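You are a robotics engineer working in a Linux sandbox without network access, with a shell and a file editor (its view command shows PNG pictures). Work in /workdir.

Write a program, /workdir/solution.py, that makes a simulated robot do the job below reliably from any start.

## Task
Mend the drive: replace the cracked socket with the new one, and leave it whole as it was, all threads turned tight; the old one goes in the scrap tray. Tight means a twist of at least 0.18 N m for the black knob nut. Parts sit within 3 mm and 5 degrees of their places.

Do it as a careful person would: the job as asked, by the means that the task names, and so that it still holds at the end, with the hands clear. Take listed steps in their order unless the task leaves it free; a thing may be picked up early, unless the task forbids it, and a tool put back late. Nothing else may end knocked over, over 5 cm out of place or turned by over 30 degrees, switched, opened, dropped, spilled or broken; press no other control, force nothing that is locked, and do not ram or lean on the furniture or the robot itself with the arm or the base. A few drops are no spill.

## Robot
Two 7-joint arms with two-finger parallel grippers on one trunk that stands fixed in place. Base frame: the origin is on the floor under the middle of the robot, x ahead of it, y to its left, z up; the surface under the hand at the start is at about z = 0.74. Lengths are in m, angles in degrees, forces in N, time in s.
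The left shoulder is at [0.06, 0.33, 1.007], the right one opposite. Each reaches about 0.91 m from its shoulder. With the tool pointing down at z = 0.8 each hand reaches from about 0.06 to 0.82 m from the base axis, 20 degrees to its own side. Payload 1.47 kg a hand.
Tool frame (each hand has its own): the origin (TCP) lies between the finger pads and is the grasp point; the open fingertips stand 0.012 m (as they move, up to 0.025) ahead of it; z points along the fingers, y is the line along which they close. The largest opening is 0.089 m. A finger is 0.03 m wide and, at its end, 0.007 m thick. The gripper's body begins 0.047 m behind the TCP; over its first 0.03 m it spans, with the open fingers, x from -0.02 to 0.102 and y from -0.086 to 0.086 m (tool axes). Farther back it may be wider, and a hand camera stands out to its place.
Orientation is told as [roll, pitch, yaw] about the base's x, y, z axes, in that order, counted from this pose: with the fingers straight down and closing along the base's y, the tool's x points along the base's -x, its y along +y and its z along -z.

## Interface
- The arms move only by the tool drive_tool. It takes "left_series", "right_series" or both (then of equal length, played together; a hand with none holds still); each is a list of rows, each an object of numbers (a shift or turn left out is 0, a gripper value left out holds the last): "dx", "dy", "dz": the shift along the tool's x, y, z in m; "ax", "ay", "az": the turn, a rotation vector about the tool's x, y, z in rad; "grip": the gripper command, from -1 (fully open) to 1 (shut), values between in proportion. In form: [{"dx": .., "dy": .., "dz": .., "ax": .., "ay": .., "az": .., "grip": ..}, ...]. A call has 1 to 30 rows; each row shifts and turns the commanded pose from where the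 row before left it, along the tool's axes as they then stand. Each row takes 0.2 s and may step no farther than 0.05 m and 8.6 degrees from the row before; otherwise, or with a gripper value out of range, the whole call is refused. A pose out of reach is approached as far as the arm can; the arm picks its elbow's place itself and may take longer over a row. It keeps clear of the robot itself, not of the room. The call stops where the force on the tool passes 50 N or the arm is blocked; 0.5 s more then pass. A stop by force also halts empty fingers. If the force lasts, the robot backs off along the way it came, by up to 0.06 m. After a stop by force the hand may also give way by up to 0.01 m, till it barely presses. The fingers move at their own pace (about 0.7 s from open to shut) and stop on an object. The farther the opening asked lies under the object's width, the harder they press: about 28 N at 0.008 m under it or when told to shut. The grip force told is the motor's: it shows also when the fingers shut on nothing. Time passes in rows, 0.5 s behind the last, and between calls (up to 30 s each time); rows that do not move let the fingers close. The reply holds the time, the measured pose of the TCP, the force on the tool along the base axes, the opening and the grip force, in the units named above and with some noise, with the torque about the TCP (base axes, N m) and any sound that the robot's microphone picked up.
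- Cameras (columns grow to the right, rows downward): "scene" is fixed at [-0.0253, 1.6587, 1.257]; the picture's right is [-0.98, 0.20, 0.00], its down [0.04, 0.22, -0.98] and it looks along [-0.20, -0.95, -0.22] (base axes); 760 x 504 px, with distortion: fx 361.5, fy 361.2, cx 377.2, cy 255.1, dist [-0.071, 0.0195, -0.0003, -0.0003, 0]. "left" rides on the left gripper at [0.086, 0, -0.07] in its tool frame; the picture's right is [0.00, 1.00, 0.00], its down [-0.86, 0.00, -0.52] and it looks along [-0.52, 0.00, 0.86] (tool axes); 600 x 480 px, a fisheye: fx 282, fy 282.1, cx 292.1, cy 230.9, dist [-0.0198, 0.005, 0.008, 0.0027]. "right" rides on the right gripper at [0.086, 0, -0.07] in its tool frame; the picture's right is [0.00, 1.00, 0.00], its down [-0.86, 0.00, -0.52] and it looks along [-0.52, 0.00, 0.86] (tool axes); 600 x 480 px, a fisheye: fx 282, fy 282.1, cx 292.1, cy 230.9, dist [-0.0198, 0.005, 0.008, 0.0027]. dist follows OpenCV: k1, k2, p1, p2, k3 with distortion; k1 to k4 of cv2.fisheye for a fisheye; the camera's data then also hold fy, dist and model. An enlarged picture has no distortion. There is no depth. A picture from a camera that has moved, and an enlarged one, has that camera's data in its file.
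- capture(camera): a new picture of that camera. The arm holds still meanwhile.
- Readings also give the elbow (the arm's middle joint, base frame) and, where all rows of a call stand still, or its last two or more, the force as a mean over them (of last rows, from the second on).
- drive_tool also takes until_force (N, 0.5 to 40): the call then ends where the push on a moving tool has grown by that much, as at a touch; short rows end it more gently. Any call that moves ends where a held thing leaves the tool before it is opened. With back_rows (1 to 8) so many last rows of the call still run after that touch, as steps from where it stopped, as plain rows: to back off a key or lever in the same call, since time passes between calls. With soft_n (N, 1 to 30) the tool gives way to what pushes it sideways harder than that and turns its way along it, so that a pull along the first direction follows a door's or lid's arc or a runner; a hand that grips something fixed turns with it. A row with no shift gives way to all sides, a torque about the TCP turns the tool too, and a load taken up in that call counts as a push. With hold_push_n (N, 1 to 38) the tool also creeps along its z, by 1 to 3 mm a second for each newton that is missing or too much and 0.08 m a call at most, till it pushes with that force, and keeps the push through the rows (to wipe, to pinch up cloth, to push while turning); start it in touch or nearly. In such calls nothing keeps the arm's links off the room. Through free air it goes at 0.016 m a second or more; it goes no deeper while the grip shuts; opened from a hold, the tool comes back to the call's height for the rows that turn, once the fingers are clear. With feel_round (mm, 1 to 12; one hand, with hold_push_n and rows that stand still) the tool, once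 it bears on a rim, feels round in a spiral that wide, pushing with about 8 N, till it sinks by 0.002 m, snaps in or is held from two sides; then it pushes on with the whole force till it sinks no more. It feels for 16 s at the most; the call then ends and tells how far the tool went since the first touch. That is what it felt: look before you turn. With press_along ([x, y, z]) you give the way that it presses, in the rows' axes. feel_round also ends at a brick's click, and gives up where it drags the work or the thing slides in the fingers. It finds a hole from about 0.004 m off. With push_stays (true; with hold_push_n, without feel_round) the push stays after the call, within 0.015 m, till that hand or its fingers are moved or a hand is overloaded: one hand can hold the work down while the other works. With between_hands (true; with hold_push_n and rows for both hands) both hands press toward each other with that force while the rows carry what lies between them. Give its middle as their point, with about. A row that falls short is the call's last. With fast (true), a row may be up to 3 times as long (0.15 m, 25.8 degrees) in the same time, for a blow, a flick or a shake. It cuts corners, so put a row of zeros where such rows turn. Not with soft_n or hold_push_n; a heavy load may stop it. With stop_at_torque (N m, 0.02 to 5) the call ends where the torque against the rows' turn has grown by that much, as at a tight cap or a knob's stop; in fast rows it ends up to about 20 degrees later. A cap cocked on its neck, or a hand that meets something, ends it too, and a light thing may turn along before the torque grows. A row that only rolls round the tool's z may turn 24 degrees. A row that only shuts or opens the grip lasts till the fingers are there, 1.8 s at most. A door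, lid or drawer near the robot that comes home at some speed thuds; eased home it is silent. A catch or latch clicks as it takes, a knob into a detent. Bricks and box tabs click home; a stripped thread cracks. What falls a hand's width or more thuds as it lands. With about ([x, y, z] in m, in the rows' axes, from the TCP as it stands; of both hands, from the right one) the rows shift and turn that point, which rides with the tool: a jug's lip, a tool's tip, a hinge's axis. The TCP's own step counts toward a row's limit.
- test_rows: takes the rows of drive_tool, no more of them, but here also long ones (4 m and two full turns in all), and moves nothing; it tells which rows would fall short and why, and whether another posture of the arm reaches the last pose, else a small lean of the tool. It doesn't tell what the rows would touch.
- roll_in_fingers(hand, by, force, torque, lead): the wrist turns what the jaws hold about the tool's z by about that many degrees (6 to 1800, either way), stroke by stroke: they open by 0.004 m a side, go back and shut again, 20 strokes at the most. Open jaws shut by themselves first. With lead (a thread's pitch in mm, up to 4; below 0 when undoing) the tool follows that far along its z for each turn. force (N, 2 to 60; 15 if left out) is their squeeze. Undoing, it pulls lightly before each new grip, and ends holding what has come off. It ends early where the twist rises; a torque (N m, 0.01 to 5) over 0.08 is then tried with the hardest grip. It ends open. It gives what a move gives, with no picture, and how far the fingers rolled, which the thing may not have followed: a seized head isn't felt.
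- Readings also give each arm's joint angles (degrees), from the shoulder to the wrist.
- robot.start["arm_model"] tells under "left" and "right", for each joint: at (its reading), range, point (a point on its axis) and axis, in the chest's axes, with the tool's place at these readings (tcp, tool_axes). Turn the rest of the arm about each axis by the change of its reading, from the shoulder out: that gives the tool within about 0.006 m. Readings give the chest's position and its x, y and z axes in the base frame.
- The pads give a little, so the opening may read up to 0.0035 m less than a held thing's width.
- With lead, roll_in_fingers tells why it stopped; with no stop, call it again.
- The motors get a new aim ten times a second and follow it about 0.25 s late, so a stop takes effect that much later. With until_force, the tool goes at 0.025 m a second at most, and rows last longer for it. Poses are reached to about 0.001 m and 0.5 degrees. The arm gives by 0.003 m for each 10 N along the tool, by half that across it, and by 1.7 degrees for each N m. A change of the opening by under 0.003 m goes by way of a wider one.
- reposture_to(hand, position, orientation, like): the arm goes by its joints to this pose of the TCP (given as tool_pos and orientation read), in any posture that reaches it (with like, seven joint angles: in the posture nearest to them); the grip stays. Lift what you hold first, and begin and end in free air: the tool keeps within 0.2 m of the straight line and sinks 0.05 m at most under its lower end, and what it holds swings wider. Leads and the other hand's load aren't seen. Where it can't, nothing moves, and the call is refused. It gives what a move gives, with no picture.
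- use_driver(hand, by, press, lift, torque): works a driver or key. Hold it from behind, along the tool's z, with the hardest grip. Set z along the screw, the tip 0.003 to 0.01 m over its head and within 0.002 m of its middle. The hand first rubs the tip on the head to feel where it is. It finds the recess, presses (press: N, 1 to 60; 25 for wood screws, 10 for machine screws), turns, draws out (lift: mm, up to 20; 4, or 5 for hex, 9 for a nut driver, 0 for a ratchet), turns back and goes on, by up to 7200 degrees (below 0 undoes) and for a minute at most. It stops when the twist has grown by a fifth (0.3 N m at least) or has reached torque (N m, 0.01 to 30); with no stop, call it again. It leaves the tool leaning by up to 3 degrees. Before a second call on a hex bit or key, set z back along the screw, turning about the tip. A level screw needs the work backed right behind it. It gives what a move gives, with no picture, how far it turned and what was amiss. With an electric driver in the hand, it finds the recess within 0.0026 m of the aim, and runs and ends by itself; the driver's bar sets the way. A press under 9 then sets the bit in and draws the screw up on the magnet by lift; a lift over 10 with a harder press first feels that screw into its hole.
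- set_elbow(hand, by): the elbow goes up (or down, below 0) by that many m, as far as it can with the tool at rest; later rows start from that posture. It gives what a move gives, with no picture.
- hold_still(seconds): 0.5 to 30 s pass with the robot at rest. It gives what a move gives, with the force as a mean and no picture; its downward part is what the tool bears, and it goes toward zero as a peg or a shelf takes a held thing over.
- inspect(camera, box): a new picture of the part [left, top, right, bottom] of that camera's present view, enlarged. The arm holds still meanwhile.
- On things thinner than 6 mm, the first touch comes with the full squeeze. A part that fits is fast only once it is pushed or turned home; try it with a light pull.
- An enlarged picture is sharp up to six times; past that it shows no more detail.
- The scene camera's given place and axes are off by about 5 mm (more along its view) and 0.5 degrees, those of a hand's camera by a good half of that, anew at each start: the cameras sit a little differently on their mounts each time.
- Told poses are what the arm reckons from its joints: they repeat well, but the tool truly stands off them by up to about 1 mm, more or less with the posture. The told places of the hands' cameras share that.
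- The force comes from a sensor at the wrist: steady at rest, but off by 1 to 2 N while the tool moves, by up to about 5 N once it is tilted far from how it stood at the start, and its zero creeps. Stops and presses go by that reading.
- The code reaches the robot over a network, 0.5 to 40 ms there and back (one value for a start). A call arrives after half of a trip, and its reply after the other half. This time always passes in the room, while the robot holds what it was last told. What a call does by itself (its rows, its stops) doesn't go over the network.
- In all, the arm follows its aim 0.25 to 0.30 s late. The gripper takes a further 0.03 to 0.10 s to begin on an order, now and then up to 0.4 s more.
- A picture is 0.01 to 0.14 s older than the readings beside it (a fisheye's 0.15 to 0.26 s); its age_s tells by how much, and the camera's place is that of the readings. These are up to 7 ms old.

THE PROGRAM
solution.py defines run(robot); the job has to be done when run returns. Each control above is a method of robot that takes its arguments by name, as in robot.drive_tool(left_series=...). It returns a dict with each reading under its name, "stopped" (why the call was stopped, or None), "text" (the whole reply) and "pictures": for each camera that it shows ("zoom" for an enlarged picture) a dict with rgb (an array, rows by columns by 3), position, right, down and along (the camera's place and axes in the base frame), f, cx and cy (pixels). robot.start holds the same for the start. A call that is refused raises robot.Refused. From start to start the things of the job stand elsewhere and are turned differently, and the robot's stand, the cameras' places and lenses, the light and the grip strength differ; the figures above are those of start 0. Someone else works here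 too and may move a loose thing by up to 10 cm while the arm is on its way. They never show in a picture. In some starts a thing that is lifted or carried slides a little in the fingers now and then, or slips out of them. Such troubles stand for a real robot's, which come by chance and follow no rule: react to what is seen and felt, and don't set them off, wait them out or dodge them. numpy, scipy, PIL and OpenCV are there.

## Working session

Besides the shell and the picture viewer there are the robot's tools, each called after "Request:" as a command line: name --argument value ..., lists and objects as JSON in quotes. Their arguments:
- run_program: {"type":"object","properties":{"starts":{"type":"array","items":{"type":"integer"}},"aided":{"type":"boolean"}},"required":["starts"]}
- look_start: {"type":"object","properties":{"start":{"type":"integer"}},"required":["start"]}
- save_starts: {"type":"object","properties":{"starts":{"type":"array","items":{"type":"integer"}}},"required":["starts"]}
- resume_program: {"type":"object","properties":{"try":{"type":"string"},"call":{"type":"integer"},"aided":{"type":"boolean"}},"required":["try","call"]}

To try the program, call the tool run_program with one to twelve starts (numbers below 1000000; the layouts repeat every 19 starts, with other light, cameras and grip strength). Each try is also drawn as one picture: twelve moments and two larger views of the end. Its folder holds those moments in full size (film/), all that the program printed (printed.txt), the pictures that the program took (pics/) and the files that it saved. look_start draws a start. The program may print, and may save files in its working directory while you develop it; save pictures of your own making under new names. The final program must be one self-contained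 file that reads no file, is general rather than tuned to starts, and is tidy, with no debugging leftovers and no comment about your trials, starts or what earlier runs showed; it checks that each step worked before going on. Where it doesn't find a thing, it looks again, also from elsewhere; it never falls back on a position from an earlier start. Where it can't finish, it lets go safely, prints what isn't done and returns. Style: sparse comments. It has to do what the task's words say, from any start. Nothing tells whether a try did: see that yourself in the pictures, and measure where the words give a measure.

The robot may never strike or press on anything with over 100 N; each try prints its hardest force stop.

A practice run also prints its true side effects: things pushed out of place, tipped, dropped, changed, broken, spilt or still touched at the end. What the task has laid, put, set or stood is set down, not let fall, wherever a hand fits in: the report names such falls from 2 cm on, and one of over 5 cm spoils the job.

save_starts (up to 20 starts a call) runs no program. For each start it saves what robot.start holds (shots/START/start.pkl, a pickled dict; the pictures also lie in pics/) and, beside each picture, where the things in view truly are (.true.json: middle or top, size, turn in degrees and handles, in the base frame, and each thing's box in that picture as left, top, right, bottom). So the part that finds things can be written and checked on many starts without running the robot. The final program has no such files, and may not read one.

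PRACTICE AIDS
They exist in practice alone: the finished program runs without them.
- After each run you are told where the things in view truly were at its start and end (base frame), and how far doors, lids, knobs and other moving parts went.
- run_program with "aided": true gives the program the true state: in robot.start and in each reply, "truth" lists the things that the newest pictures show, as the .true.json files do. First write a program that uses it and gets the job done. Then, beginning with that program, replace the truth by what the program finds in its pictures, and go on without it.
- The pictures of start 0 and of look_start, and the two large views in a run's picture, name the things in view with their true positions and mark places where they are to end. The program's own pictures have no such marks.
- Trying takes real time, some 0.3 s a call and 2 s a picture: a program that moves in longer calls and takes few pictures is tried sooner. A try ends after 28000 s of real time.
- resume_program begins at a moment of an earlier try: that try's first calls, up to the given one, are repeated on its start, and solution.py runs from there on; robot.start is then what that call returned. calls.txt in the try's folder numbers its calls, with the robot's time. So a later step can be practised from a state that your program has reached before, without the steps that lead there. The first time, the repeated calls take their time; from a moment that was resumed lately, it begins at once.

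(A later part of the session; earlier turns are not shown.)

```bash
cd /workdir; sed -n 251,480p src/i_job*
```

```text
        for arm in self.arms:
            if arm.load:
                arm.feel(arm.within_reach(raised(arm.pose, 0.015)), force=15)
                self.park(arm, places)
            elif arm.pose[2, 3] < TRAVEL_HEIGHT - 0.02:
                if arm.read("grip_force") > 3:
                    arm.grip(arm.width + 0.009)
                with suppress(Trouble):
                    arm.move(arm.within_reach(backed(arm.pose, 0.03)), pace=0.015)
                arm.move(*arm.way_up(arm.pose, TRAVEL_HEIGHT))

    def drag(self, part):
        """Put the fingertips on a part that no hand can grip, and slide it out into the open."""
        part.lost = True
        ways = list(islice(self.presses(part), 40))
        for shift in self.slides(part) if ways else ():
            for arm, tool in ways:
                if self.can_press(arm, shifted(tool, shift), part):
                    self.call_up(arm)
                    arm.travel(arm.within_reach(raised(tool, 0.04)))
                    arm.grip(0.003)
                    if not arm.feel(raised(tool, -0.004), force=3):
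                        rows = [STILL] * 4 + rows_through(arm.pose, [shifted(arm.pose, shift)], 0.004)
                        arm.drive(rows, hold_push_n=5, press_along=(-arm.pose[2, :3]).tolist())
                    part.T = shifted(part.T, shift)
                    return arm.move(arm.within_reach(raised(arm.pose, 0.03)), pace=0.015)
        raise Trouble("no hand can get at it")

    def reach_for(self, arm, part, hold):
        """Bring the open fingers round a part, looking on the way and again on arrival."""
        self.call_up(arm)
        arm.travel(arm.within_reach(backed(part.T @ hold.tool, LOOK_DISTANCE)))
        arm.grip(hold.opening)
        self.measure_part(arm, part)
        before, target = part.T, part.T @ hold.tool
        if not arm.feel(arm.within_reach(backed(target, 0.035)), target):
            part.lost = True
            raise Trouble("the fingers met something on the way to it")
        self.measure(arm, {part: ON_DRIVE}, part.corners(), (3, 1.5, 1))
        self.confirm(part, before, 0.4, 0.004)
        part.T = shifted(before, (part.T[:3, 3] - before[:3, 3]) * [1, 1, 0])
        arm.settle(part.T @ hold.tool)

    def pick(self, arm, part, hold):
        self.reach_for(arm, part, hold)
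        seated = self.seated(part)
        if seated and part.threaded:
            self.unscrew(arm, part, hold)
        arm.grip(0)
        if abs(arm.width - hold.width) > 0.006:
            part.lost = True
            raise Trouble("the fingers missed it")
        arm.take(part, hold)
        start = arm.pose
        if not arm.feel(arm.within_reach(raised(start, 0.01 + (part.guided if seated else 0.005))), force=15):
            arm.feel(start, force=15)
            self.release(arm, lost=True)
            raise Trouble("it does not come loose")
        if not self.measure_held(arm):
            raise Trouble("it does not sit in the fingers as it should")

    def unscrew(self, arm, nut, hold):
        strokes = Strokes(arm, nut.T, hold.opening)
        while strokes.turned < 9 * 360:
            strokes.wind(1)
            if not strokes.holds_on():
                nut.T = arm.pose @ strokes.nut
                return
            strokes.regrip(1)
            nut.T = raised(nut.T, PITCH * strokes.stroke / 360)
        raise Trouble("it does not come off its thread")

    def convey(self, arm, target):
        """Carry the load, just clear of all that is in the way, until it hovers over the target."""
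        if max(lean_of(arm.pose), lean_of(target)) > TIPPED:
            return arm.hover(target, TRAVEL_HEIGHT + arm.load.shape.radius / 2)
        skyline = self.bench.skyline(self.bodies(arm.load))
        points = np.vstack([hand_shape(round(arm.width / MM), True).skin, apply(arm.load.T, arm.load.shape.skin)])
        poses = arm.crossing(target)
        needed = [T[2, 3] + (skyline[self.bench.cells(apply(T, points))] - apply(T, points)[:, 2]).max() for T in poses]
        heights = [min(max(needed[max(0, k - 1):k + 2]), BENCH + 0.29) for k in range(len(poses))]
        poses = [arm.within_reach(raised(T, height - T[2, 3])) for T, height in zip(poses, heights)]
        arm.move(*arm.way_up(arm.pose, heights[0]), *poses[1:], pace=0.04)

    def lower(self, arm, target):
        """Come down on the target from wherever the hand hovers. Tells whether the way was free."""
        return arm.feel(*arm.way_up(target, arm.pose[2, 3])[::-1], target)

    def release(self, arm, lost=False):
        part, tool = arm.load, arm.pose
        arm.leave(lost)
        arm.grip(arm.hold.opening)
        arm.move(*(arm.within_reach(backed(tool, distance)) for distance in (0.025, LOOK_DISTANCE)), pace=0.015)

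    def set_down(self, arm, place, seen=True):
        """Lower the load until it stands, and let go. A load that is tipped is let go just over the bench."""
        part = arm.load
        target, tipped = place @ inv(part.T), lean_of(place @ inv(part.T)) > TIPPED
        if not self.lower(arm, raised(target, 0.005)):
            if arm.pose[2, 3] - target[2, 3] > (0.012 if seen else 0.05):
                raise Trouble("something is in the way where it is to be put down")
        elif arm.feel(raised(target, -0.001 if tipped else -0.02), force=3, pace=0.002) and not tipped:
            raise Trouble("it found nothing to stand on")
        self.release(arm, lost=not seen or min(angle_between(R[2], place[2, :3]) for R in part.rests()) > 5)

    def park(self, arm, places):
        part = arm.load
        place, usable = self.parking_place(arm, places), self.bench.usable
        self.bench.usable = usable & ~self.bench.under(apply(place, part.shape.corners))  # stays out of use if this fails
        self.convey(arm, place @ inv(part.T))
        self.set_down(arm, place, self.measure_held(arm))
        self.bench.usable = usable
        if not part.lost:
            self.measure_part(arm, part)

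    def scrap(self, arm, part, place):
        before = self.tray.T
        self.convey(arm, place @ inv(part.T))
        seen = self.measure_held(arm, [self.tray.corners()], {self.tray: ON_BENCH})
        self.confirm(self.tray, before, 0.3, 0.01)
        self.set_down(arm, shifted(place, (self.tray.T[:3, 3] - before[:3, 3]) * [1, 1, 0]), seen)
        before = self.tray.T
        self.measure(arm, {self.tray: ON_BENCH, part: ANYHOW}, self.tray.corners())
        self.confirm(self.tray, before, 0.3, 0.01)
        self.confirm(part, part.T, 0.3, 1)
        part.lost = False

    def install(self, arm, part, place):
        seat = inv(levelled(self.drive.T)) @ place

        def aim(height):
            return raised(levelled(self.drive.T) @ seat, height) @ inv(part.T)

        def sight():
            before = self.drive.T
            seen = self.measure_held(arm, [apply(before @ seat @ inv(part.T), part.corners(1.3))], {self.drive: ON_BENCH})
            self.confirm(self.drive, before, 0.45, 0.02)
            if not seen or arm.strain(aim(0), False) == np.inf or not self.clear(aim(0), arm.width, part, True):
                raise Trouble("it has slid in the fingers")

        self.convey(arm, aim(0))
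        sight()
        for attempt in range(4):
            if not self.lower(arm, aim(part.guided + 0.004)):
                raise Trouble("something is in the way of its seat")
            sight()
            arm.settle(aim(part.guided + 0.003))
            if self.start_thread(arm, aim(part.guided - 0.004)) if part.threaded else self.push_home(arm, aim(0), attempt > 0):
                break
            arm.feel(raised(arm.pose, aim(part.guided + 0.004)[2, 3] - arm.pose[2, 3]), force=15)
        else:
            raise Trouble("it does not go in")
        self.release(arm)
        self.measure_part(arm, part)
        if part.threaded:
            self.screw_down(part)
        off = inv(self.drive.T @ part.seat) @ part.T
        if np.hypot(*off[:2, 3]) > 0.0025 or abs(off[2, 3]) > 0.0025 or (abs(yaw_of(off)) > 3 and not part.threaded):
            raise Trouble("it does not sit right")
        self.set_fixed(part, True)

    def push_home(self, arm, home, search):
        arm.feel(raised(home, -0.004), force=8, pace=0.002)
        if search and arm.pose[2, 3] - home[2, 3] > 0.003:
            arm.drive([STILL] * 3, hold_push_n=10, feel_round=2.5, press_along=(-arm.pose[2, :3]).tolist())
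        if arm.pose[2, 3] - home[2, 3] > 0.004:
            return False
        arm.feel(raised(arm.pose, -0.014), force=12, pace=0.001)
        return arm.pose[2, 3] - home[2, 3] < 0.0027

    def start_thread(self, arm, on_stud):
        """Set the held nut on its stud and turn it until the thread holds it."""
        strokes = Strokes(arm, arm.pose @ arm.load.T, arm.hold.opening)
        arm.feel(on_stud, force=3, pace=0.001)
        for _ in range(3):
            strokes.play(strokes.rising(-0.001) + strokes.winding(-strokes.stroke, 12) + strokes.rising(0.002), stop_at_torque=0.1)
            if strokes.holds_on():
                return True
            strokes.play(strokes.winding(-strokes.swung(-1)) + strokes.rising(-0.005))
        return False

    def screw_down(self, nut):
        arm, hold = self.plan(nut, way=-1) or (None, None)
        if arm is None:
            raise Trouble("no hand can turn it")
        self.reach_for(arm, nut, hold)
        strokes, high = Strokes(arm, nut.T, hold.opening), nut.T
        while strokes.turned > -9 * 360:
            free = strokes.wind(-1)
            strokes.regrip(-1)
            nut.T = raised(high, PITCH * strokes.turned / 360)
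            if not free:
                if strokes.tighten():
                    arm.take(nut, hold)
                    self.release(arm)
                    return self.measure_part(arm, nut)
                strokes.regrip(-1)
        raise Trouble("it does not turn tight")


def run(robot):
    job = Job(robot)
    steps = list(job.steps())
    for done, (name, step) in enumerate(steps):
        try:
            step()
        except (Trouble, robot.Refused) as trouble:
            print(f"Stopped: {trouble}. Not done: " + "; ".join(name for name, _ in steps[done:]) + ".")
            break
    else:
        print("The drive is mended.")
    for _ in range(4):
        try:
            job.recover()
            for arm in job.arms:
                arm.rest()
            return
        except (Trouble, robot.Refused) as trouble:
            print(f"Clearing the hands: {trouble}")
```

```bash
cd /workdir; cat dev/lg.sh; ls runs | tail -20; grep -n "mount" runs/024_start*/log.txt | cut -c1-330
```

```text
# usage: lg.sh run from to width (compact log)
sed -n "${2:-1},${3:-9999}p" /workdir/runs/$1/log.txt | sed -E "s/\[ +/[/g; s/ +/ /g; s/ \]/]/g; s/ q\[[^]]*\]//; s/([0-9]{3}\.[0-9])[0-9]/\1/g; s/'until_force': /uf/; s/'stop_at_torque': /st/; s/drive l //; s/stopped in row ([0-9]+) \([a-z]+ hand\):/row \1/; s/ z\[[^]]*\]//g; s/; the commanded.*//" | sed -E "${NOM:+s/ M\[[^]]*\]//}" | cut -c1-${4:-260}
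019_start122
019_start123
019_start124
019_start126
020_start5
021_start2
021_start8
022_start120
022_start121
022_start122
022_start123
022_start124
022_start126
023_start2
024_start121
024_start122
024_start123
024_start124
024_start125
024_start127
runs/024_start121/log.txt:13:  fit [1, 2, 3, 4] drive m0.66 [576.88 172.66 739.98] y-151.8 t0.0 d[ 0.03  1.31 -0.02  0.01 -0.02 -0.44] | mount [-0.83 -0.73  0.92 -0.1  -0.07  0.  ]
runs/024_start121/log.txt:346:  fit [43, 44, 45, 46] drive m0.71 [576.94 173.63 739.99] y-151.7 t0.0 d[ 1.73  0.46 -0.01 -0.02 -0.01  0.45] | mount [ 0.72  0.81  0.04 -0.48 -0.07  0.07]
runs/024_start122/log.txt:13:  fit [1, 2, 3, 4] drive m0.60 [619.69 241.24 740.  ] y-41.5 t0.0 d[ 3.72  0.1   0.    0.01 -0.02 -0.33] | mount [-1.49  1.28  0.09 -0.34  0.15  0.36]
runs/024_start123/log.txt:13:  fit [1, 2, 3, 4] drive m0.58 [605.1  241.52 739.97] y-112.5 t0.0 d[ 1.47  1.57 -0.03 -0.   -0.01  0.01] | mount [ 1.03  4.53 -4.22 -0.05  0.14  0.3 ]
runs/024_start124/log.txt:13:  fit [1, 2, 3, 4] drive m0.57 [574.92 191.12 740.  ] y-84.7 t0.0 d[-1.73  1.92  0.   -0.01 -0.01  0.12] | mount [ 0.97  1.31 -0.58  0.01  0.01 -0.22]
runs/024_start125/log.txt:13:  fit [1, 2, 3, 4] drive m0.63 [662.96  84.11 739.98] y-65.4 t0.0 d[ 2.48 -4.1  -0.02  0.01 -0.02 -0.13] | mount [ 3.9   0.77 -4.78  0.03 -0.15  0.31]
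runs/024_start125/log.txt:393:  fit [39, 40, 41, 42] drive m0.72 [661.63  84.21 739.98] y-65.2 t0.0 d[-0.22  1.5  -0.02 -0.01 -0.01  0.06] | mount [ 0.08 -2.79 -4.16  0.13  0.03  0.09]
runs/024_start127/log.txt:13:  fit [1, 2, 3, 4] drive m0.65 [661.86 109.07 739.99] y-110.0 t0.0 d[-2.42  1.59 -0.01 -0.    0.   -0.05] | mount [ 2.1  -0.34  0.33 -0.25 -0.02  0.15]
runs/024_start127/log.txt:309:  fit [35, 36, 37, 38] drive m0.74 [661.85 110.21 739.97] y-110.2 t0.0 d[ 1.52  1.21 -0.03 -0.01 -0.    0.01] | mount [ 1.89 -0.42 -1.5  -0.4  -0.06  0.03]
```

```bash
cd /workdir; grep -n "^>\|PRINT\|NOTE" runs/024_start123/log.txt | cut -c1-200
```

```text
1:> hunt drive    (real 0)
15:> hunt scrap tray    (real 36)
17:> hunt new socket    (real 39)
19:> carry first knob nut   (real 48)
20:> pick left first knob nut lean 0 w29 (real 49)
29:> unscrew left first knob nut lean 0 w29 (real 71)
89:> park left  (real 266)
100:> carry second knob nut   (real 288)
101:> pick left second knob nut lean 0 w29 (real 289)
112:> unscrew left second knob nut lean 0 w29 (real 303)
175:> park left  (real 494)
186:> carry guard   (real 516)
187:> pick left guard lean 0 w37 (real 516)
202:> park left  (real 539)
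213:> carry spring pack   (real 563)
214:> pick left spring pack lean 0 w12 (real 563)
229:> park left  (real 585)
240:> carry motor   (real 608)
241:> pick left motor lean 0 w52 (real 608)
256:> park left  (real 633)
267:> carry keeper   (real 653)
268:> pick left keeper lean 0 w22 (real 653)
283:> park left  (real 676)
286:NOTE forced drop keeper row 2 from z130 D [ 44.  60. 131.]
287:PRINT keeper: it slipped out of the fingers
288:> recover  (real 680)
310:NOTE located True keeper [745.33 183.35 752.73] y-86.3 t89.0 m0.92 {[0.745, 0.194, 0.751] y93.0 t90 z[0.74, 0.762]} loc038
311:> carry cracked socket   (real 748)
312:> pick left cracked socket lean 0 w67 (real 748)
327:> scrap left cracked socket  (real 778)
338:> carry new socket   (real 800)
339:> pick left new socket lean 0 w67 (real 800)
354:> install left new socket  (real 823)
357:NOTE forced drop new socket row 9 from z94 D [186.  33.  93.]
358:PRINT new socket: it slipped out of the fingers
359:> recover  (real 829)
381:NOTE located True new socket [561.99  25.64 768.45] y-145.8 t4.0 m0.83 {[0.562, 0.026, 0.778] y-145.0 t4 z[0.764, 0.792]} loc052
382:> pick left new socket lean 2 w67 (real 893)
397:> install left new socket  (real 918)
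407:> push_home left   (real 936)
414:> carry keeper   (real 947)
415:> pick left keeper lean 30 w68 (real 947)
431:> park left  (real 968)
446:> pick left keeper lean 0 w22 (real 1005)
463:> install left keeper  (real 1026)
472:> push_home left   (real 1041)
479:> carry motor   (real 1052)
480:> pick left motor lean 0 w52 (real 1052)
495:> install left motor  (real 1070)
505:> push_home left   (real 1087)
512:> carry spring pack   (real 1096)
513:> pick left spring pack lean 0 w12 (real 1096)
529:> install left spring pack  (real 1112)
538:> push_home left   (real 1124)
545:> push_home left   (real 1133)
552:> carry guard   (real 1142)
553:> pick left guard lean 0 w37 (real 1142)
568:> install left guard  (real 1155)
571:NOTE forced drop guard row 3 from z148 D [-10. -96. 149.]
572:PRINT guard: it slipped out of the fingers
573:> recover  (real 1158)
595:NOTE located True guard [493.28 302.14 740.78] y-113.4 t0.3 m0.76 {[0.493, 0.302, 0.754] y-113.0 t0 z[0.74, 0.769]} loc091
596:> pick left guard lean 9 w37 (real 1204)
612:> install left guard  (real 1221)
622:> push_home left   (real 1233)
629:> carry second knob nut   (real 1241)
630:> pick left second knob nut lean 0 w29 (real 1241)
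645:> install left second knob nut  (real 1258)
654:> start_thread left  (real 1270)
666:> screw_down second knob nut (real 1298)
721:PRINT second knob nut: it does not sit right
722:> recover  (real 1422)
723:> pick left second knob nut lean 5 w29 (real 1422)
730:PRINT second knob nut: the drive is not where it was
731:> recover  (real 1427)
732:> hunt drive   (real 1427)
738:> pick left second knob nut lean 5 w29 (real 1434)
748:> unscrew left second knob nut lean 5 w29 (real 1444)
871:> install left second knob nut  (real 1669)
874:NOTE forced drop second knob nut row 3 from z159 D [105.  -0. 160.]
875:PRINT second knob nut: it slipped out of the fingers
876:> recover  (real 1671)
896:NOTE located True second knob nut [564.24 144.29 871.56] y-41.3 t1.5 m0.67 {[0.685, 0.431, 0.75] y160.0 t0 z[0.74, 0.76]} {[0.565, 0.145, 0.879] y-89.0 t0 z[0.869, 0.889]} loc117
897:> pick left second knob nut lean 5 w29 (real 1708)
903:PRINT second knob nut: the drive is not where it was
904:> recover  (real 1715)
905:> hunt drive   (real 1715)
910:> pick left second knob nut lean 5 w29 (real 1721)
920:> unscrew left second knob nut lean 4 w29 (real 1730)
928:> install left second knob nut  (real 1739)
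938:> start_thread left  (real 1749)
955:> start_thread left  (real 1775)
971:> start_thread left  (real 1800)
987:> start_thread left  (real 1826)
999:PRINT second knob nut: it does not go in
1000:> recover  (real 1853)
1002:> park left  (real 1854)
1013:> pick left second knob nut lean 0 w29 (real 1869)
1026:> install left second knob nut  (real 1881)
1036:> start_thread left  (real 1895)
1053:> start_thread left  (real 1930)
1062:> screw_down second knob nut (real 1944)
1121:PRINT second knob nut: it does not sit right
1122:> recover  (real 2067)
1123:> pick left second knob nut lean 0 w29 (real 2067)
1130:PRINT second knob nut: the drive is not where it was
1131:> recover  (real 2075)
1132:> hunt drive   (real 2075)
1138:> pick left second knob nut lean 5 w29 (real 2081)
1147:> unscrew left second knob nut lean 5 w29 (real 2089)
1269:> install left second knob nut  (real 2297)
1279:> start_thread left  (real 2309)
1296:> start_thread left  (real 2338)
1313:> start_thread left  (real 2367)
1330:> start_thread left  (real 2397)
1342:PRINT second knob nut: it does not go in
1343:> recover  (real 2419)
1345:> park left  (real 2420)
1356:> pick left second knob nut lean 0 w29 (real 2434)
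1369:> install left second knob nut  (real 2444)
1379:> start_thread left  (real 2455)
1396:> start_thread left  (real 2482)
1413:> start_thread left  (real 2509)
1430:> start_thread left  (real 2541)
1442:PRINT second knob nut: it does not go in
1443:> recover  (real 2571)
1445:> park left  (real 2573)
1456:> pick left second knob nut lean 0 w29 (real 2589)
1471:> install left second knob nut  (real 2602)
1481:> start_thread left  (real 2616)
1498:> start_thread left  (real 2652)
1515:> start_thread left  (real 2689)
1532:> start_thread left  (real 2727)
1544:PRINT second knob nut: it does not go in
1545:> recover  (real 2758)
1547:> park left  (real 2759)
1558:> pick left second knob nut lean 0 w29 (real 2774)
1571:> install left second knob nut  (real 2785)
1581:> start_thread left  (real 2797)
1597:> start_thread left  (real 2827)
1614:> start_thread left  (real 2861)
1631:> start_thread left  (real 2896)
1643:PRINT second knob nut: it does not go in
1644:> recover  (real 2930)
1646:> park left  (real 2931)
1657:> pick left second knob nut lean 0 w29 (real 2948)
1670:> install left second knob nut  (real 2961)
1680:> start_thread left  (real 2975)
1696:PRINT second knob nut: it has slid in the fingers
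1697:> recover  (real 3004)
1699:> park left  (real 3006)
1710:> pick left second knob nut lean 0 w29 (real 3022)
1724:> install left second knob nut  (real 3034)
1734:> start_thread left  (real 3047)
1750:> start_thread left  (real 3083)
1767:> start_thread left  (real 3120)
1784:> start_thread left  (real 3160)
1796:PRINT second knob nut: it does not go in
1797:> recover  (real 3195)
1799:> park left  (real 3196)
1810:> pick left second knob nut lean 0 w29 (real 3213)
1823:> install left second knob nut  (real 3226)
1833:> start_thread left  (real 3239)
1850:> start_thread left  (real 3276)
1867:> start_thread left  (real 3310)
1884:> start_thread left  (real 3343)
1896:PRINT second knob nut: it does not go in
1897:PRINT Stopped: the second knob nut could not be moved. Not done: fit the second knob nut; fit the first knob nut.
1898:> recover (real 3370)
1900:> park left  (real 3371)
```

```bash
cd /workdir; NOM=1 bash dev/lg.sh 024_start123 1 30 250; echo ...; NOM=1 bash dev/lg.sh 024_start123 100 114 250; echo ...;  NOM=1 bash dev/lg.sh 024_start123 629 740 250
```

```text
> hunt drive (real 0)
 find [0, 0] drive True m0.45 [603.6 239.9 743.2] y-112.5 t0.1 4.3s
 c1 repos r t6 n0 p[279.7 -490.1 1096.9] o[0. 0.1 144.] F[0. 0.3 0.] w88.8 
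 c2 drive r t7 n3 p[280.9 -489.4 1097.3] o[0. 0.1 144.] F[0.2 0.01 -0.06] w88.8 
 c3 repos l t9 n0 p[561.1 214.7 999.7] o[-0.1 0.1 30.6] F[-0.4 -0.2 0.] w88.8 
 c4 t10 n3 p[560.7 214.6 1000.3] o[-0.1 0. 30.5] F[-0.02 -0.03 0.08] w88.8 
 c6 repos l t13 n0 p[639.4 158.3 999.8] o[0.2 -18. 120.6] F[-0.2 0.1 -0.1] w88.8 
 c7 t14 n3 p[639.2 158.4 999.9] o[-0.5 -18.1 120.8] F[-0.32 0.07 -0.1] w88.8 
 c9 repos l t17 n0 p[625.5 253.2 1000.2] o[-0.1 8.2 -149.3] F[-0.4 0.3 0.3] w88.8 
 c10 t18 n3 p[625.7 253.2 1000.2] o[0.2 7.9 -149.3] F[-0.22 -0.01 0.37] w88.8 
 c12 repos l t20 n0 p[549.7 315.1 1000.2] o[0. -14.9 -54.4] F[0.1 0. 0.6] w88.8 
 c13 t22 n3 p[549.8 315.1 1000.] o[-0.1 -14.9 -54.6] F[0.11 -0.15 0.26] w88.8 
 fit [1, 2, 3, 4] drive m0.58 [605.1 241.5 739.9] y-112.5 t0.0 d[1.47 1.57 -0.03 -0. -0.01 0.01] | mount [1.03 4.53 -4.22 -0.05 0.14 0.3]
 true {[0.599, 0.245, 0.805] y-112.0 t0}
> hunt scrap tray (real 36)
 find [0, 0, 1, 2, 3, 4] scrap tray True m0.58 [515.7 0.77 737.6] y176.5 t0.1 3.7s
> hunt new socket (real 39)
 find [0, 0, 1, 2, 3, 4] new socket True m0.49 [521.1 -178.2 740.1] y170.1 t0.0 8.7s
> carry first knob nut (real 48)
> pick left first knob nut lean 0 w29 (real 49)
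 c15 repos l t40 n0 p[645.4 338.2 980.4] o[0. 0.1 90.] F[-0.1 -0.1 0.2] w88.8 
 c16 t41 n3 p[644.4 338.6 967.7] o[0. 0.1 90.] F[-0.2 0. 0.4] w88.8 
 c17 t42 n1 p[644.6 339.5 967.8] o[0. 0.1 90.] F[-0.04 -0.11 0.21] w37.7 
 fit [5] drive m0.94 [604.2 242.2 739.9] y-112.3 t0.0 d[-0.85 0.71 -0.05 -0.01 -0.03 0.13] | first knob nut m0.90 [643.9 339.6 863.8] y-106.7 t0.0 d[-0.23 0.07 0.21 0.01 -0.02 -0.2] | 
 true {[0.599, 0.245, 0.805] y-112.0 t0} {[0.644, 0.34, 0.873] y-112.0 t0} {[0.565, 0.145, 0.873] y-112.0 t0}
 c19 t46 n15 {uf5.0} p[644.5 339.1 898.3] o[0.1 -0.2 95.6] F[0. -0.2 0.2] w37.7 
 fit [6] first knob nut m0.88 [644.0 339.5 864.2] y-106.7 t0.0 d[0.09 -0.12 0.38 0.02 -0.03 -0.05] | 
 true {[0.644, 0.34, 0.873] y-112.0 t0} {[0.565, 0.145, 0.873] y-112.0 t0}
> unscrew left first knob nut lean 0 w29 (real 71)
 c21 t50 n11 {'soft_n': 1} p[644.3 338.9 899.] o[0.1 0.2 -84.] F[0.83 0.62 0.3] w30.0 
...
> carry second knob nut (real 288)
> pick left second knob nut lean 0 w29 (real 289)
 c85 t168 n5 p[686.8 429.5 979.9] o[0.2 -0.3 -174.6] F[-0.2 -0.2 0.4] w37.9 
 c86 repos l t170 n0 p[564.4 144.4 980.1] o[0. -0.2 90.] F[-0.3 -0.1 0.4] w37.9 
 c87 t171 n3 p[564. 146. 967.7] o[0.1 0.3 90.1] F[0. -0.3 0.2] w37.9 
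 c88 t172 n1 p[564. 145.9 967.8] o[0.1 0.4 90.1] F[-0.15 -0.07 0.12] w37.9 
 fit [10] drive m0.82 [604.1 243. 739.9] y-112.1 t0.0 d[-0.14 0.76 0.02 0. -0. 0.23] | second knob nut m0.87 [564.2 145.7 863.7] y-106.4 t0.0 d[0.03 -0.39 0.15 0.03 0.02 -0.09] | 
 true {[0.598, 0.245, 0.805] y-112.0 t0} {[0.685, 0.431, 0.75] y160.0 t0} {[0.565, 0.145, 0.873] y-112.0 t0}
 c90 t176 n15 {uf5.0} p[564.3 146.2 897.4] o[0.1 -0.1 96.1] F[-0.4 -0.1 0.1] w37.9 
 fit [11] second knob nut m0.83 [563.9 145.5 864.4] y-106.5 t0.1 d[-0.34 -0.2 0.66 0.06 -0.02 -0.09] | 
 true {[0.685, 0.431, 0.75] y160.0 t0} {[0.565, 0.145, 0.873] y-112.0 t0}
 c92 t177 n2 p[564.1 145. 898.9] o[-0.4 0.1 96.1] F[-0.2 0. 0.2] w37.9 
> unscrew left second knob nut lean 0 w29 (real 303)
 c93 t180 n11 {'soft_n': 1} p[565.1 144.3 899.6] o[0. 0.4 -83.7] F[0.09 0.5 0.28] w30.0 
 c94 t182 n3 p[565.1 144.2 899.6] o[0. 0.5 -83.8] F[3.42 1.05 -6.16] w30.0 
...
> carry second knob nut (real 1241)
> pick left second knob nut lean 0 w29 (real 1241)
 c462 t806 n2 p[607.7 255.8 979.4] o[0.9 -8.4 -112.6] F[0.2 0.4 -0.2] w53.2 
 c463 repos l t808 n0 p[685.8 99.4 980.3] o[0.1 0. 157.3] F[-0.4 0.6 -0.1] w53.2 
 c464 t810 n6 p[686. 100.5 844.2] o[0.2 -0.1 157.5] F[-0.4 0.2 -0.3] w53.2 
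 c465 t811 n1 p[686.1 100.4 844.2] o[0.2 0. 157.5] F[-0.2 0.34 0.02] w37.9 
 fit [98] second knob nut m0.88 [685.6 100.2 740.0] y-45.1 t0.0 d[-0.27 0.5 0.09 0. 0. 0.03] | 
 true {[0.685, 0.431, 0.75] y160.0 t0} {[0.687, 0.101, 0.75] y129.0 t0}
 c467 t815 n15 {uf5.0} p[685.7 100.6 774.] o[-0.3 -0.1 157.5] F[-0.2 0.5 -0.1] w37.9 
 fit [99] second knob nut m0.79 [685.4 100.1 740.7] y-45.2 t0.0 d[-0.18 -0.07 0.74 0. -0.03 -0.11] | 
 true {[0.685, 0.431, 0.75] y160.0 t0} {[0.687, 0.101, 0.75] y129.0 t0}
 c469 t816 n1 p[685.8 100.7 774.2] o[-0.4 -0.1 157.2] F[-0.17 0.47 0.15] w30.0 
 c470 t818 n5 {uf15} p[686.2 100.5 788.3] o[-0.4 -0.1 157.2] F[-0.1 0.3 -0.1] w30.0 
 fit [100] second knob nut m0.61 [-0.37 0.82 33.6] r[0.3 -0.3 -157.8] d[-0.37 -0.05 -0.59 -0.01 0.08 -0.09] | 
 true {[0.685, 0.431, 0.75] y160.0 t0} {[0.687, 0.101, 0.764] y130.0 t0}
 held True [-0.37 0.82 33.6] r[0.3 -0.3 -157.8] d[-0.37 -0.05 -0.59 -0.01 0.08 -0.09]
> install left second knob nut (real 1258)
 c472 t822 n14 p[562.7 144.5 932.9] o[-0.2 -0.3 -110.4] F[-0.2 0.5 -0.4] w30.0 
 fit [101] second knob nut m0.75 [-0.49 1.13 33.5] r[0.2 -0.4 -157.6] d[-0.11 0.31 -0.1 0.08 0.07 0.15] | drive m0.66 [605.9 239.7 739.1] y-111.4 t0.4 d[1.16 -0.68 0.03 -0. 0.02 1.16] | 
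 true {[0.685, 0.431, 0.75] y160.0 t0} {[0.563, 0.145, 0.909] y-138.0 t0} {[0.598, 0.245, 0.805] y-112.0 t0}
 held True [-0.49 1.13 33.5] r[0.2 -0.4 -157.6] d[-0.11 0.31 -0.1 0.08 0.07 0.15]
 c474 t825 n8 {uf5.0} p[566.2 142.7 906.6] o[-0.2 -0.3 -108.7] F[0. 0.6 0.] w30.0 
 fit [102] second knob nut m0.80 [-0.21 0.87 33.52] r[0.3 -0.3 -157.8] d[0.28 -0.25 0.02 -0.07 -0.05 -0.15] | drive m0.86 [606.1 239.7 739.1] y-111.6 t0.4 d[0.27 -0.05 -0.03 0.01 -0. -0.24] | 
 true {[0.685, 0.431, 0.75] y160.0 t0} {[0.566, 0.144, 0.882] y-136.0 t0} {[0.598, 0.245, 0.805] y-112.0 t0}
 held True [-0.21 0.87 33.52] r[0.3 -0.3 -157.8] d[0.28 -0.25 0.02 -0.07 -0.05 -0.15]
> start_thread left (real 1270)
 c476 t828 n9 {uf3} p[566.6 142.8 905.] o[-0.7 -0.3 -109.2] F[-0.1 0.5 0.6] w30.0 row 5 TOUCH 
 c477 t832 n17 {st0.1} p[567.3 142.2 905.4] o[0.7 0.2 70.6] F[0.2 0.3 -0.2] w30.0 
 c478 t834 n3 p[567.3 141.9 909.8] o[0.6 0.2 70.7] F[-0.06 0.26 -0.22] w30.0 
 c479 t836 n10 p[566.3 142.3 904.8] o[-0.7 -0.1 -108.7] F[-0.5 0.2 -0.1] w30.0 
 c480 t840 n17 {st0.1} p[565.3 144.8 902.8] o[0.8 -0.1 71.9] F[-5.4 5.1 -1.] w30.0 
 c481 t842 n3 p[565.3 144.9 902.8] o[0.8 -0.1 71.9] F[-2.29 4.01 -7.66] w30.0 
 c482 t842 n1 p[565.3 144.9 902.8] o[0.8 -0.1 71.9] F[-5.7 5.5 -1.2] w30.0 
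 c483 t844 n1 p[565.2 144.9 902.8] o[0.7 -0.1 71.9] F[-0.11 0.43 0.05] w37.9 
 c484 t846 n6 p[568.2 141.2 975.4] o[0.7 -0.1 71.4] F[0. 0.1 -0.2] w37.9 
 fit [103] drive m0.71 [604.8 243.0 739.5] y-112.2 t0.4 d[-1.34 3.3 0.36 -0.13 0. -0.55] | second knob nut m0.86 [564.3 145.5 869.5] y-127.9 t1.1 d[0.28 -0.04 0.24 0. -0.07 -0.59] | 
 true {[0.598, 0.245, 0.805] y-112.0 t0} {[0.685, 0.431, 0.75] y160.0 t0} {[0.565, 0.145, 0.879] y46.0 t0}
> screw_down second knob nut (real 1298)
 c486 repos l t850 n0 p[564.5 145.3 979.7] o[0. 0.1 -105.4] F[-0.1 0.4 0.] w37.9 
 c487 t851 n3 p[564.2 145.4 974.5] o[0. 0.1 -105.5] F[-0.3 0.4 0.1] w37.9 
 c488 t852 n1 p[564.3 145.4 974.4] o[0. 0.1 -105.5] F[-0.26 0.42 0.03] w37.9 
 fit [104] drive m0.61 [606.7 241. 739.3] y-112.0 t0.4 d[1.89 -2.03 -0.11 0.13 -0.03 0.19] | second knob nut m0.94 [565.6 143.5 869.4] y-128.5 t0.0 d[0.23 -0.03 -0.13 -0. -0.03 -0.55] | 
 true {[0.598, 0.245, 0.805] y-112.0 t0} {[0.685, 0.431, 0.75] y160.0 t0} {[0.565, 0.145, 0.879] y46.0 t0}
 c490 t856 n16 {uf5.0} p[565.5 143.4 903.] o[-0.1 -0.4 -106.] F[0. 0.3 0.2] w37.9 
 fit [105] second knob nut m0.87 [565.1 143.4 869.8] y-128.5 t0.0 d[-0.43 -0.07 0.46 0. -0.05 -0.06] | 
 true {[0.685, 0.431, 0.75] y160.0 t0} {[0.565, 0.145, 0.879] y46.0 t0}
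 c492 t862 n18 {'soft_n': 1, st0.1} p[565. 145.5 902.8] o[-0.1 0.1 74.1] F[1.17 0.29 0.08] w30.0 
 c493 t865 n11 p[565.1 145.7 903.5] o[0.2 -0.2 -105.8] F[-0.4 0.3 0.2] w37.9 
 c494 t866 n2 p[565.3 143.5 902.4] o[0.1 -0.2 -106.3] F[-0.1 0.6 0.] w37.9 
 c495 t871 n18 {'soft_n': 1, st0.1} p[565.1 145.7 902.2] o[-0.1 0.3 73.8] F[0.96 0.53 0.14] w30.0 
 c496 t874 n12 p[565.5 145.4 902.5] o[0.2 -0.5 -106.1] F[-0.3 0.4 0.1] w37.9 
 c497 t876 n2 p[565.2 143.3 902.2] o[0.2 -0.5 -106.2] F[-0.2 0.5 0.2] w37.9 
 c498 t880 n18 {'soft_n': 1, st0.1} p[564.9 145.8 902.1] o[-0.3 -0.1 74.] F[1.76 0.88 0.12] w30.0 
 c499 t883 n12 p[565.2 146.1 902.8] o[0.4 0. -106.] F[-0.2 0.5 0.] w37.9 
 c500 t884 n2 p[565.7 143.7 901.] o[0. -0.6 -106.] F[-0.2 0.8 0.] w37.9 
 c501 t890 n18 {'soft_n': 1, st0.1} p[564.9 145.7 900.5] o[-0.3 0.4 74.] F[0.58 0.2 0.09] w30.0 
 c502 t893 n11 p[564.9 145.4 900.8] o[0.4 -0.4 -105.9] F[-0.5 0.5 0.] w37.9 
 c503 t894 n2 p[565.3 142.9 901.1] o[-0.1 -0.4 -106.] F[-0.6 0.6 0.] w37.9 
 c504 t900 n18 {'soft_n': 1, st0.1} p[565. 145.8 900.7] o[-0.4 0.1 73.6] F[1. 0.53 0.11] w30.0 
 c505 t903 n12 p[565.3 145.9 901.1] o[0.5 -0.3 -105.5] F[-0.4 0.3 -0.1] w37.9 
 c506 t904 n2 p[565.2 143.5 901.] o[0. -0.3 -106.3] F[-0.1 0.4 0.1] w37.9 
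 c507 t909 n18 {'soft_n': 1, st0.1} p[564.7 145.9 900.3] o[-0.3 0.6 73.5] F[0.91 0.18 -0.14] w30.0 
 c508 t912 n12 p[565.6 145.3 900.4] o[0.4 -0.3 -105.6] F[-0.2 0.3 0.2] w37.9 
 c509 t913 n2 p[565.4 143.1 900.7] o[-0.1 -0.3 -106.2] F[-0.5 0.6 0.1] w37.9 
 c510 t918 n18 {'soft_n': 1, st0.1} p[564.9 145.5 899.4] o[-0.3 0.4 73.8] F[0.66 1.19 -0.08] w30.0 
 c511 t921 n12 p[564.4 145.3 899.5] o[0.6 -0.3 -106.] F[0.1 0.4 0.] w37.9 
 c512 t922 n2 p[565.5 143.7 900.1] o[-0.1 -0.3 -106.] F[-0.3 0.3 -0.2] w37.9 
 c513 t928 n18 {'soft_n': 1, st0.1} p[564.9 145.7 899.8] o[-0.3 0.4 73.8] F[1.35 1.02 0.09] w30.0 
 c514 t932 n12 p[565.3 144.7 900.1] o[0.3 -0.5 -105.9] F[-0.1 0.3 -0.2] w37.9 
 c515 t932 n2 p[565.1 143.8 899.2] o[-0.1 -0.5 -105.9] F[0.1 0.4 0.1] w37.9 
 c516 t937 n18 {'soft_n': 1, st0.1} p[564.7 145.5 898.8] o[-0.3 0. 74.] F[0.56 0.72 0.02] w30.0 
 c517 t940 n12 p[564.8 145.6 898.6] o[0.5 -0.2 -106.] F[0. 0.4 0.] w37.9 
 c518 t941 n2 p[565.6 143.3 898.7] o[0. -0.2 -106.] F[-0.1 0.3 -0.1] w37.9 
 c519 t947 n18 {'soft_n': 1, st0.1} p[564.8 145.6 898.1] o[-0.2 -0.1 73.9] F[0.35 0.41 0.08] w30.0 
 c520 t950 n12 p[564.7 145.3 899.2] o[0.4 0. -106.1] F[-0.3 0.4 0.1] w37.9 
 c521 t951 n2 p[566. 143.5 897.6] o[0. -0.5 -106.2] F[0. 0.4 0.1] w37.9 
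 c522 t956 n18 {'soft_n': 1, st0.1} p[565. 145.7 896.9] o[0. 0.4 74.] F[0.98 0.12 -0.07] w30.0 
 c523 t959 n11 p[565.8 145.9 897.3] o[0.1 -0.4 -105.8] F[-0.3 0.6 -0.5] w37.9 
 c524 t960 n2 p[565.1 142.6 897.4] o[0.1 -0.4 -105.9] F[-0.1 0.4 -0.1] w37.9 
 c525 t962 n18 {'soft_n': 1, st0.1} p[563.8 143. 897.1] o[0. -0.4 -120.3] F[-0.7 0.9 0.1] w30.0 row 4 TWIST 
 c526 t963 n4 p[564. 142.7 897.4] o[0. -0.4 -105.8] F[-0.08 0.4 -0.02] w37.9 
 c527 t964 n2 p[565.2 143.6 897.8] o[0. -0.4 -105.8] F[0. 0.4 0.2] w37.9 
 c528 t965 n1 p[564.4 143.8 897.6] o[-0.1 -0.4 -105.8] F[-2.17 0.91 0.74] w29.3 
 c529 t966 n1 p[564.3 143.8 897.6] o[-0.1 -0.5 -108.6] F[-4. 1.1 1.2] w29.3 
 c530 t967 n1 p[564.3 143.9 897.6] o[0. -0.5 -111.7] F[-3.9 0.9 0.7] w29.3 
 c531 t967 n1 p[564.3 143.9 897.6] o[0. -0.6 -114.4] F[-4.3 1.3 0.7] w29.3 
 c532 t968 n1 p[564.2 144. 897.6] o[0.1 -0.6 -117.3] F[-4.7 1.9 1.7] w29.3 
 c533 t969 n1 p[564.2 143.9 897.6] o[0.1 -0.5 -120.3] F[-4.3 1.5 1.2] w29.5 
 c534 t971 n1 p[564.2 143.9 897.7] o[0.1 -0.5 -120.3] F[-0.3 0.5 -0.07] w37.7 
 c535 t973 n7 p[565.3 143.8 966.7] o[0.1 -0.5 -120.8] F[0. 0.3 -0.2] w37.7 
 fit [106] drive m0.79 [607.8 240.3 739.3] y-112.1 t0.4 d[1.07 -0.68 -0.09 0.06 -0.01 -0.1] | second knob nut m0.85 [564.8 143.5 863.7] y-110.5 t0.0 d[-0.31 0.14 -0.09 0. -0.01 0.01] | 
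 true {[0.598, 0.245, 0.805] y-112.0 t0} {[0.685, 0.431, 0.75] y160.0 t0} {[0.565, 0.145, 0.873] y-161.0 t0}
PRINT second knob nut: it does not sit right
> recover (real 1422)
> pick left second knob nut lean 5 w29 (real 1422)
 c537 t974 n2 p[566.1 143.7 979.9] o[0.1 -0.5 -120.8] F[-0.2 0.2 -0.2] w37.7 
 c538 repos l t978 n0 p[565.3 135.1 979.7] o[0.2 -4.9 91.9] F[-0.3 0.2 -0.1] w37.7 
 c539 t979 n3 p[565.1 135.6 968.3] o[-0.4 -5.3 92.] F[-0.2 0.5 0.] w37.7 
 c540 t980 n1 p[565. 135.5 968.2] o[-0.4 -5.3 92.] F[-0.28 0.33 -0.06] w37.7 
 fit [107] drive m0.33 [604.8 240.6 739.4] y-111.6 t0.4 d[-3.01 0.36 0.16 -0.04 0.04 0.48] | second knob nut m0.85 [564.1 145.2 863.8] y-110.4 t0.0 d[0.28 -0.28 0.13 0.04 -0.01 0.07] | 
 true {[0.598, 0.245, 0.805] y-112.0 t0} {[0.685, 0.431, 0.75] y160.0 t0} {[0.565, 0.145, 0.873] y-161.0 t0}
PRINT second knob nut: the drive is not where it was
> recover (real 1427)
> hunt drive (real 1427)
 c542 t982 n1 p[565. 135.5 968.2] o[-0.4 -5.3 92.] F[-0.3 0.33 -0.07] w74.3 
 c543 t982 n2 p[564.7 135.7 979.8] o[-0.4 -5.3 92.] F[-0.3 0.4 0.1] w74.3 
 c544 repos l t986 n0 p[607.7 260.3 1020.6] o[-0.2 0. -89.3] F[-0.2 0.2 -0.2] w74.3 
 c545 t988 n3 p[607.5 260.2 1019.5] o[0.3 -0.1 -89.3] F[-0.21 0.46 -0.03] w74.3 
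 find [108] drive True m0.57 [605.2 240.8 738.8] y-112.1 t0.3 1.0s
> pick left second knob nut lean 5 w29 (real 1434)
 c547 repos l t992 n0 p[570. 139.2 980.4] o[-0.2 -5.2 137.1] F[0. 0.4 0.] w74.3 
 c548 t994 n3 p[570.3 140.1 967.3] o[0.3 -5. 137.2] F[-0.4 0.5 0.2] w74.3 
```

```bash
cd /workdir; cat dev/pv.py; grep "drive m" runs/024_start123/log.txt | sed -E 's/.*(drive m[^|]*)\|.*/\1/; s/ +/ /g' | head -40; python3 dev/pv.py 024_start123 j101 j102 j103 j104 j106 j107
```

```text
# pv.py run n n n ... : show saved views (raw, or the fitted overlay with j prefix)
exec(open('/workdir/dev/vis.py').read())
ims=[]
for a in sys.argv[2:]:
    if a[0]=='j': im=cv2.imread('/workdir/runs/%s/v%03d.jpg'%(sys.argv[1],int(a[1:])))[...,::-1]
    else: im=overlay(pk(sys.argv[1],int(a)),[])
    ims.append(cv2.resize(im,None,fx=420/im.shape[0],fy=420/im.shape[0],interpolation=cv2.INTER_AREA))
show(ims,3)
drive m0.58 [605.1 241.52 739.97] y-112.5 t0.0 d[ 1.47 1.57 -0.03 -0. -0.01 0.01] 
drive m0.94 [604.24 242.23 739.93] y-112.3 t0.0 d[-0.85 0.71 -0.05 -0.01 -0.03 0.13] 
drive m0.82 [604.11 243. 739.94] y-112.1 t0.0 d[-0.14 0.76 0.02 0. -0. 0.23] 
drive m0.69 [604.64 240.63 739.46] y-112.5 t0.2 d[ 0.53 -2.36 -0.48 -0.07 -0.1 -0.38] 
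drive m0.81 [604.91 240.49 739.84] y-112.2 t0.1 d[ 0.27 -0.15 0.38 0.01 0.02 0.27] 
drive m0.76 [604.55 240.71 739.95] y-112.3 t0.1 d[-0.36 0.23 0.11 -0.02 0.04 -0.1 ] 
drive m0.83 [603.63 241.56 739.96] y-112.3 t0.1 d[-0.93 0.85 0.02 0.06 0.01 0.02] 
drive m0.86 [603.58 241.43 740.3 ] y-112.3 t0.2 d[-0.05 -0.12 0.33 -0.09 -0.08 0.03] 
drive m0.84 [603.48 241.28 740.27] y-112.2 t0.3 d[-0.1 -0.15 -0.03 -0.02 -0.11 0.08] 
drive m0.81 [603.75 241.39 740.37] y-112.3 t0.3 d[ 0.27 0.1 0.1 -0.03 -0.03 -0.08] 
drive m0.86 [603.64 241.4 740.46] y-112.2 t0.4 d[-0.1 0.02 0.09 -0.02 -0.03 0.02] 
TRUE MOVED drive motor [ 471. 525. 804. -143. 0.] [ 461. 516. 805. -144. 12.]
TRUE MOVED drive motor [ 461. 516. 805. -144. 12.] [ 471. 517. 804. -128. 0.]
drive m0.81 [603.7 241.26 740.65] y-112.1 t0.4 d[ 0.06 -0.15 0.19 0.06 -0.01 0.14] 
drive m0.84 [603.83 241.25 740.97] y-112.1 t0.4 d[ 0.13 -0.01 0.32 0.01 -0.05 -0.03] 
drive m0.86 [603.95 241.31 740.86] y-112.2 t0.4 d[ 0.12 0.07 -0.11 0.03 -0.01 -0.1 ] 
drive m0.76 [605.25 241.12 740.12] y-112.4 t0.4 d[ 1.29 -0.2 -0.74 -0.11 0.07 -0.15] 
drive m0.68 [604.45 240.68 740.25] y-112.3 t0.2 d[-0.79 -0.44 0.13 0.08 0.21 0.13] 
drive m0.71 [604.58 240.83 739.9 ] y-112.3 t0.1 d[ 0.13 0.15 -0.35 0.02 0.02 -0.01] 
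drive m0.75 [604.68 240.84 739.76] y-112.2 t0.1 d[ 0.1 0.01 -0.14 0.03 -0.02 0.08] 
drive m0.75 [604.46 240.83 739.91] y-112.1 t0.2 d[-0.21 -0. 0.15 0.02 -0.03 0.1 ] 
drive m0.72 [604.44 240.89 740.09] y-112.1 t0.2 d[-0.03 0.06 0.18 0.04 -0.04 -0. ] 
drive m0.75 [604.81 241.36 739.97] y-112.1 t0.3 d[ 0.38 0.47 -0.12 0.05 -0.06 0.03] 
drive m0.74 [604.86 240.92 739.87] y-112.5 t0.3 d[ 0.05 -0.44 -0.1 -0.15 -0.06 -0.49] 
drive m0.77 [604.66 240.59 739.55] y-112.7 t0.4 d[-0.2 -0.32 -0.31 0.01 -0.07 -0.14] 
drive m0.71 [604.76 240.45 739.14] y-112.5 t0.4 d[ 0.1 -0.14 -0.41 0.03 0.01 0.14] 
drive m0.66 [605.92 239.78 739.17] y-111.4 t0.4 d[ 1.16 -0.68 0.03 -0. 0.02 1.16] 
drive m0.86 [606.19 239.73 739.14] y-111.6 t0.4 d[ 0.27 -0.05 -0.03 0.01 -0. -0.24] 
drive m0.71 [604.85 243.03 739.5 ] y-112.2 t0.4 d[-1.34 3.3 0.36 -0.13 0. -0.55] 
drive m0.61 [606.75 241. 739.39] y-112.0 t0.4 d[ 1.89 -2.03 -0.11 0.13 -0.03 0.19] 
drive m0.79 [607.82 240.32 739.3 ] y-112.1 t0.4 d[ 1.07 -0.68 -0.09 0.06 -0.01 -0.1 ] 
drive m0.33 [604.81 240.67 739.45] y-111.6 t0.4 d[-3.01 0.36 0.16 -0.04 0.04 0.48] 
drive m0.57 [604.72 240.44 738.76] y-112.5 t0.3 d[-0.54 -0.44 -0.04 0.04 0. -0.38] 
drive m0.44 [605.04 241.05 738.77] y-112.1 t0.2 d[0.32 0.61 0.01 0.06 0.02 0.37] 
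drive m0.75 [606.3 240.17 739.01] y-111.7 t0.1 d[ 0.97 -0.92 -0.12 0.08 -0.02 0.13] 
drive m0.66 [606.41 240.36 738.98] y-111.5 t0.1 d[ 0.11 0.19 -0.03 -0. -0. 0.21] 
drive m0.72 [606.23 240.45 738.98] y-111.4 t0.1 d[-0.18 0.08 -0. -0. -0.01 0.08] 
drive m0.70 [606.13 240.36 738.97] y-111.4 t0.1 d[-0.1 -0.09 -0.01 0. -0.01 0.02] 
drive m0.71 [606.17 240.57 738.93] y-111.3 t0.1 d[ 0.04 0.22 -0.04 0. -0.01 0.01] 
drive m0.73 [606.18 240.41 738.91] y-111.3 t0.1 d[ 0.01 -0.16 -0.02 0. -0.01 0. ] 
```

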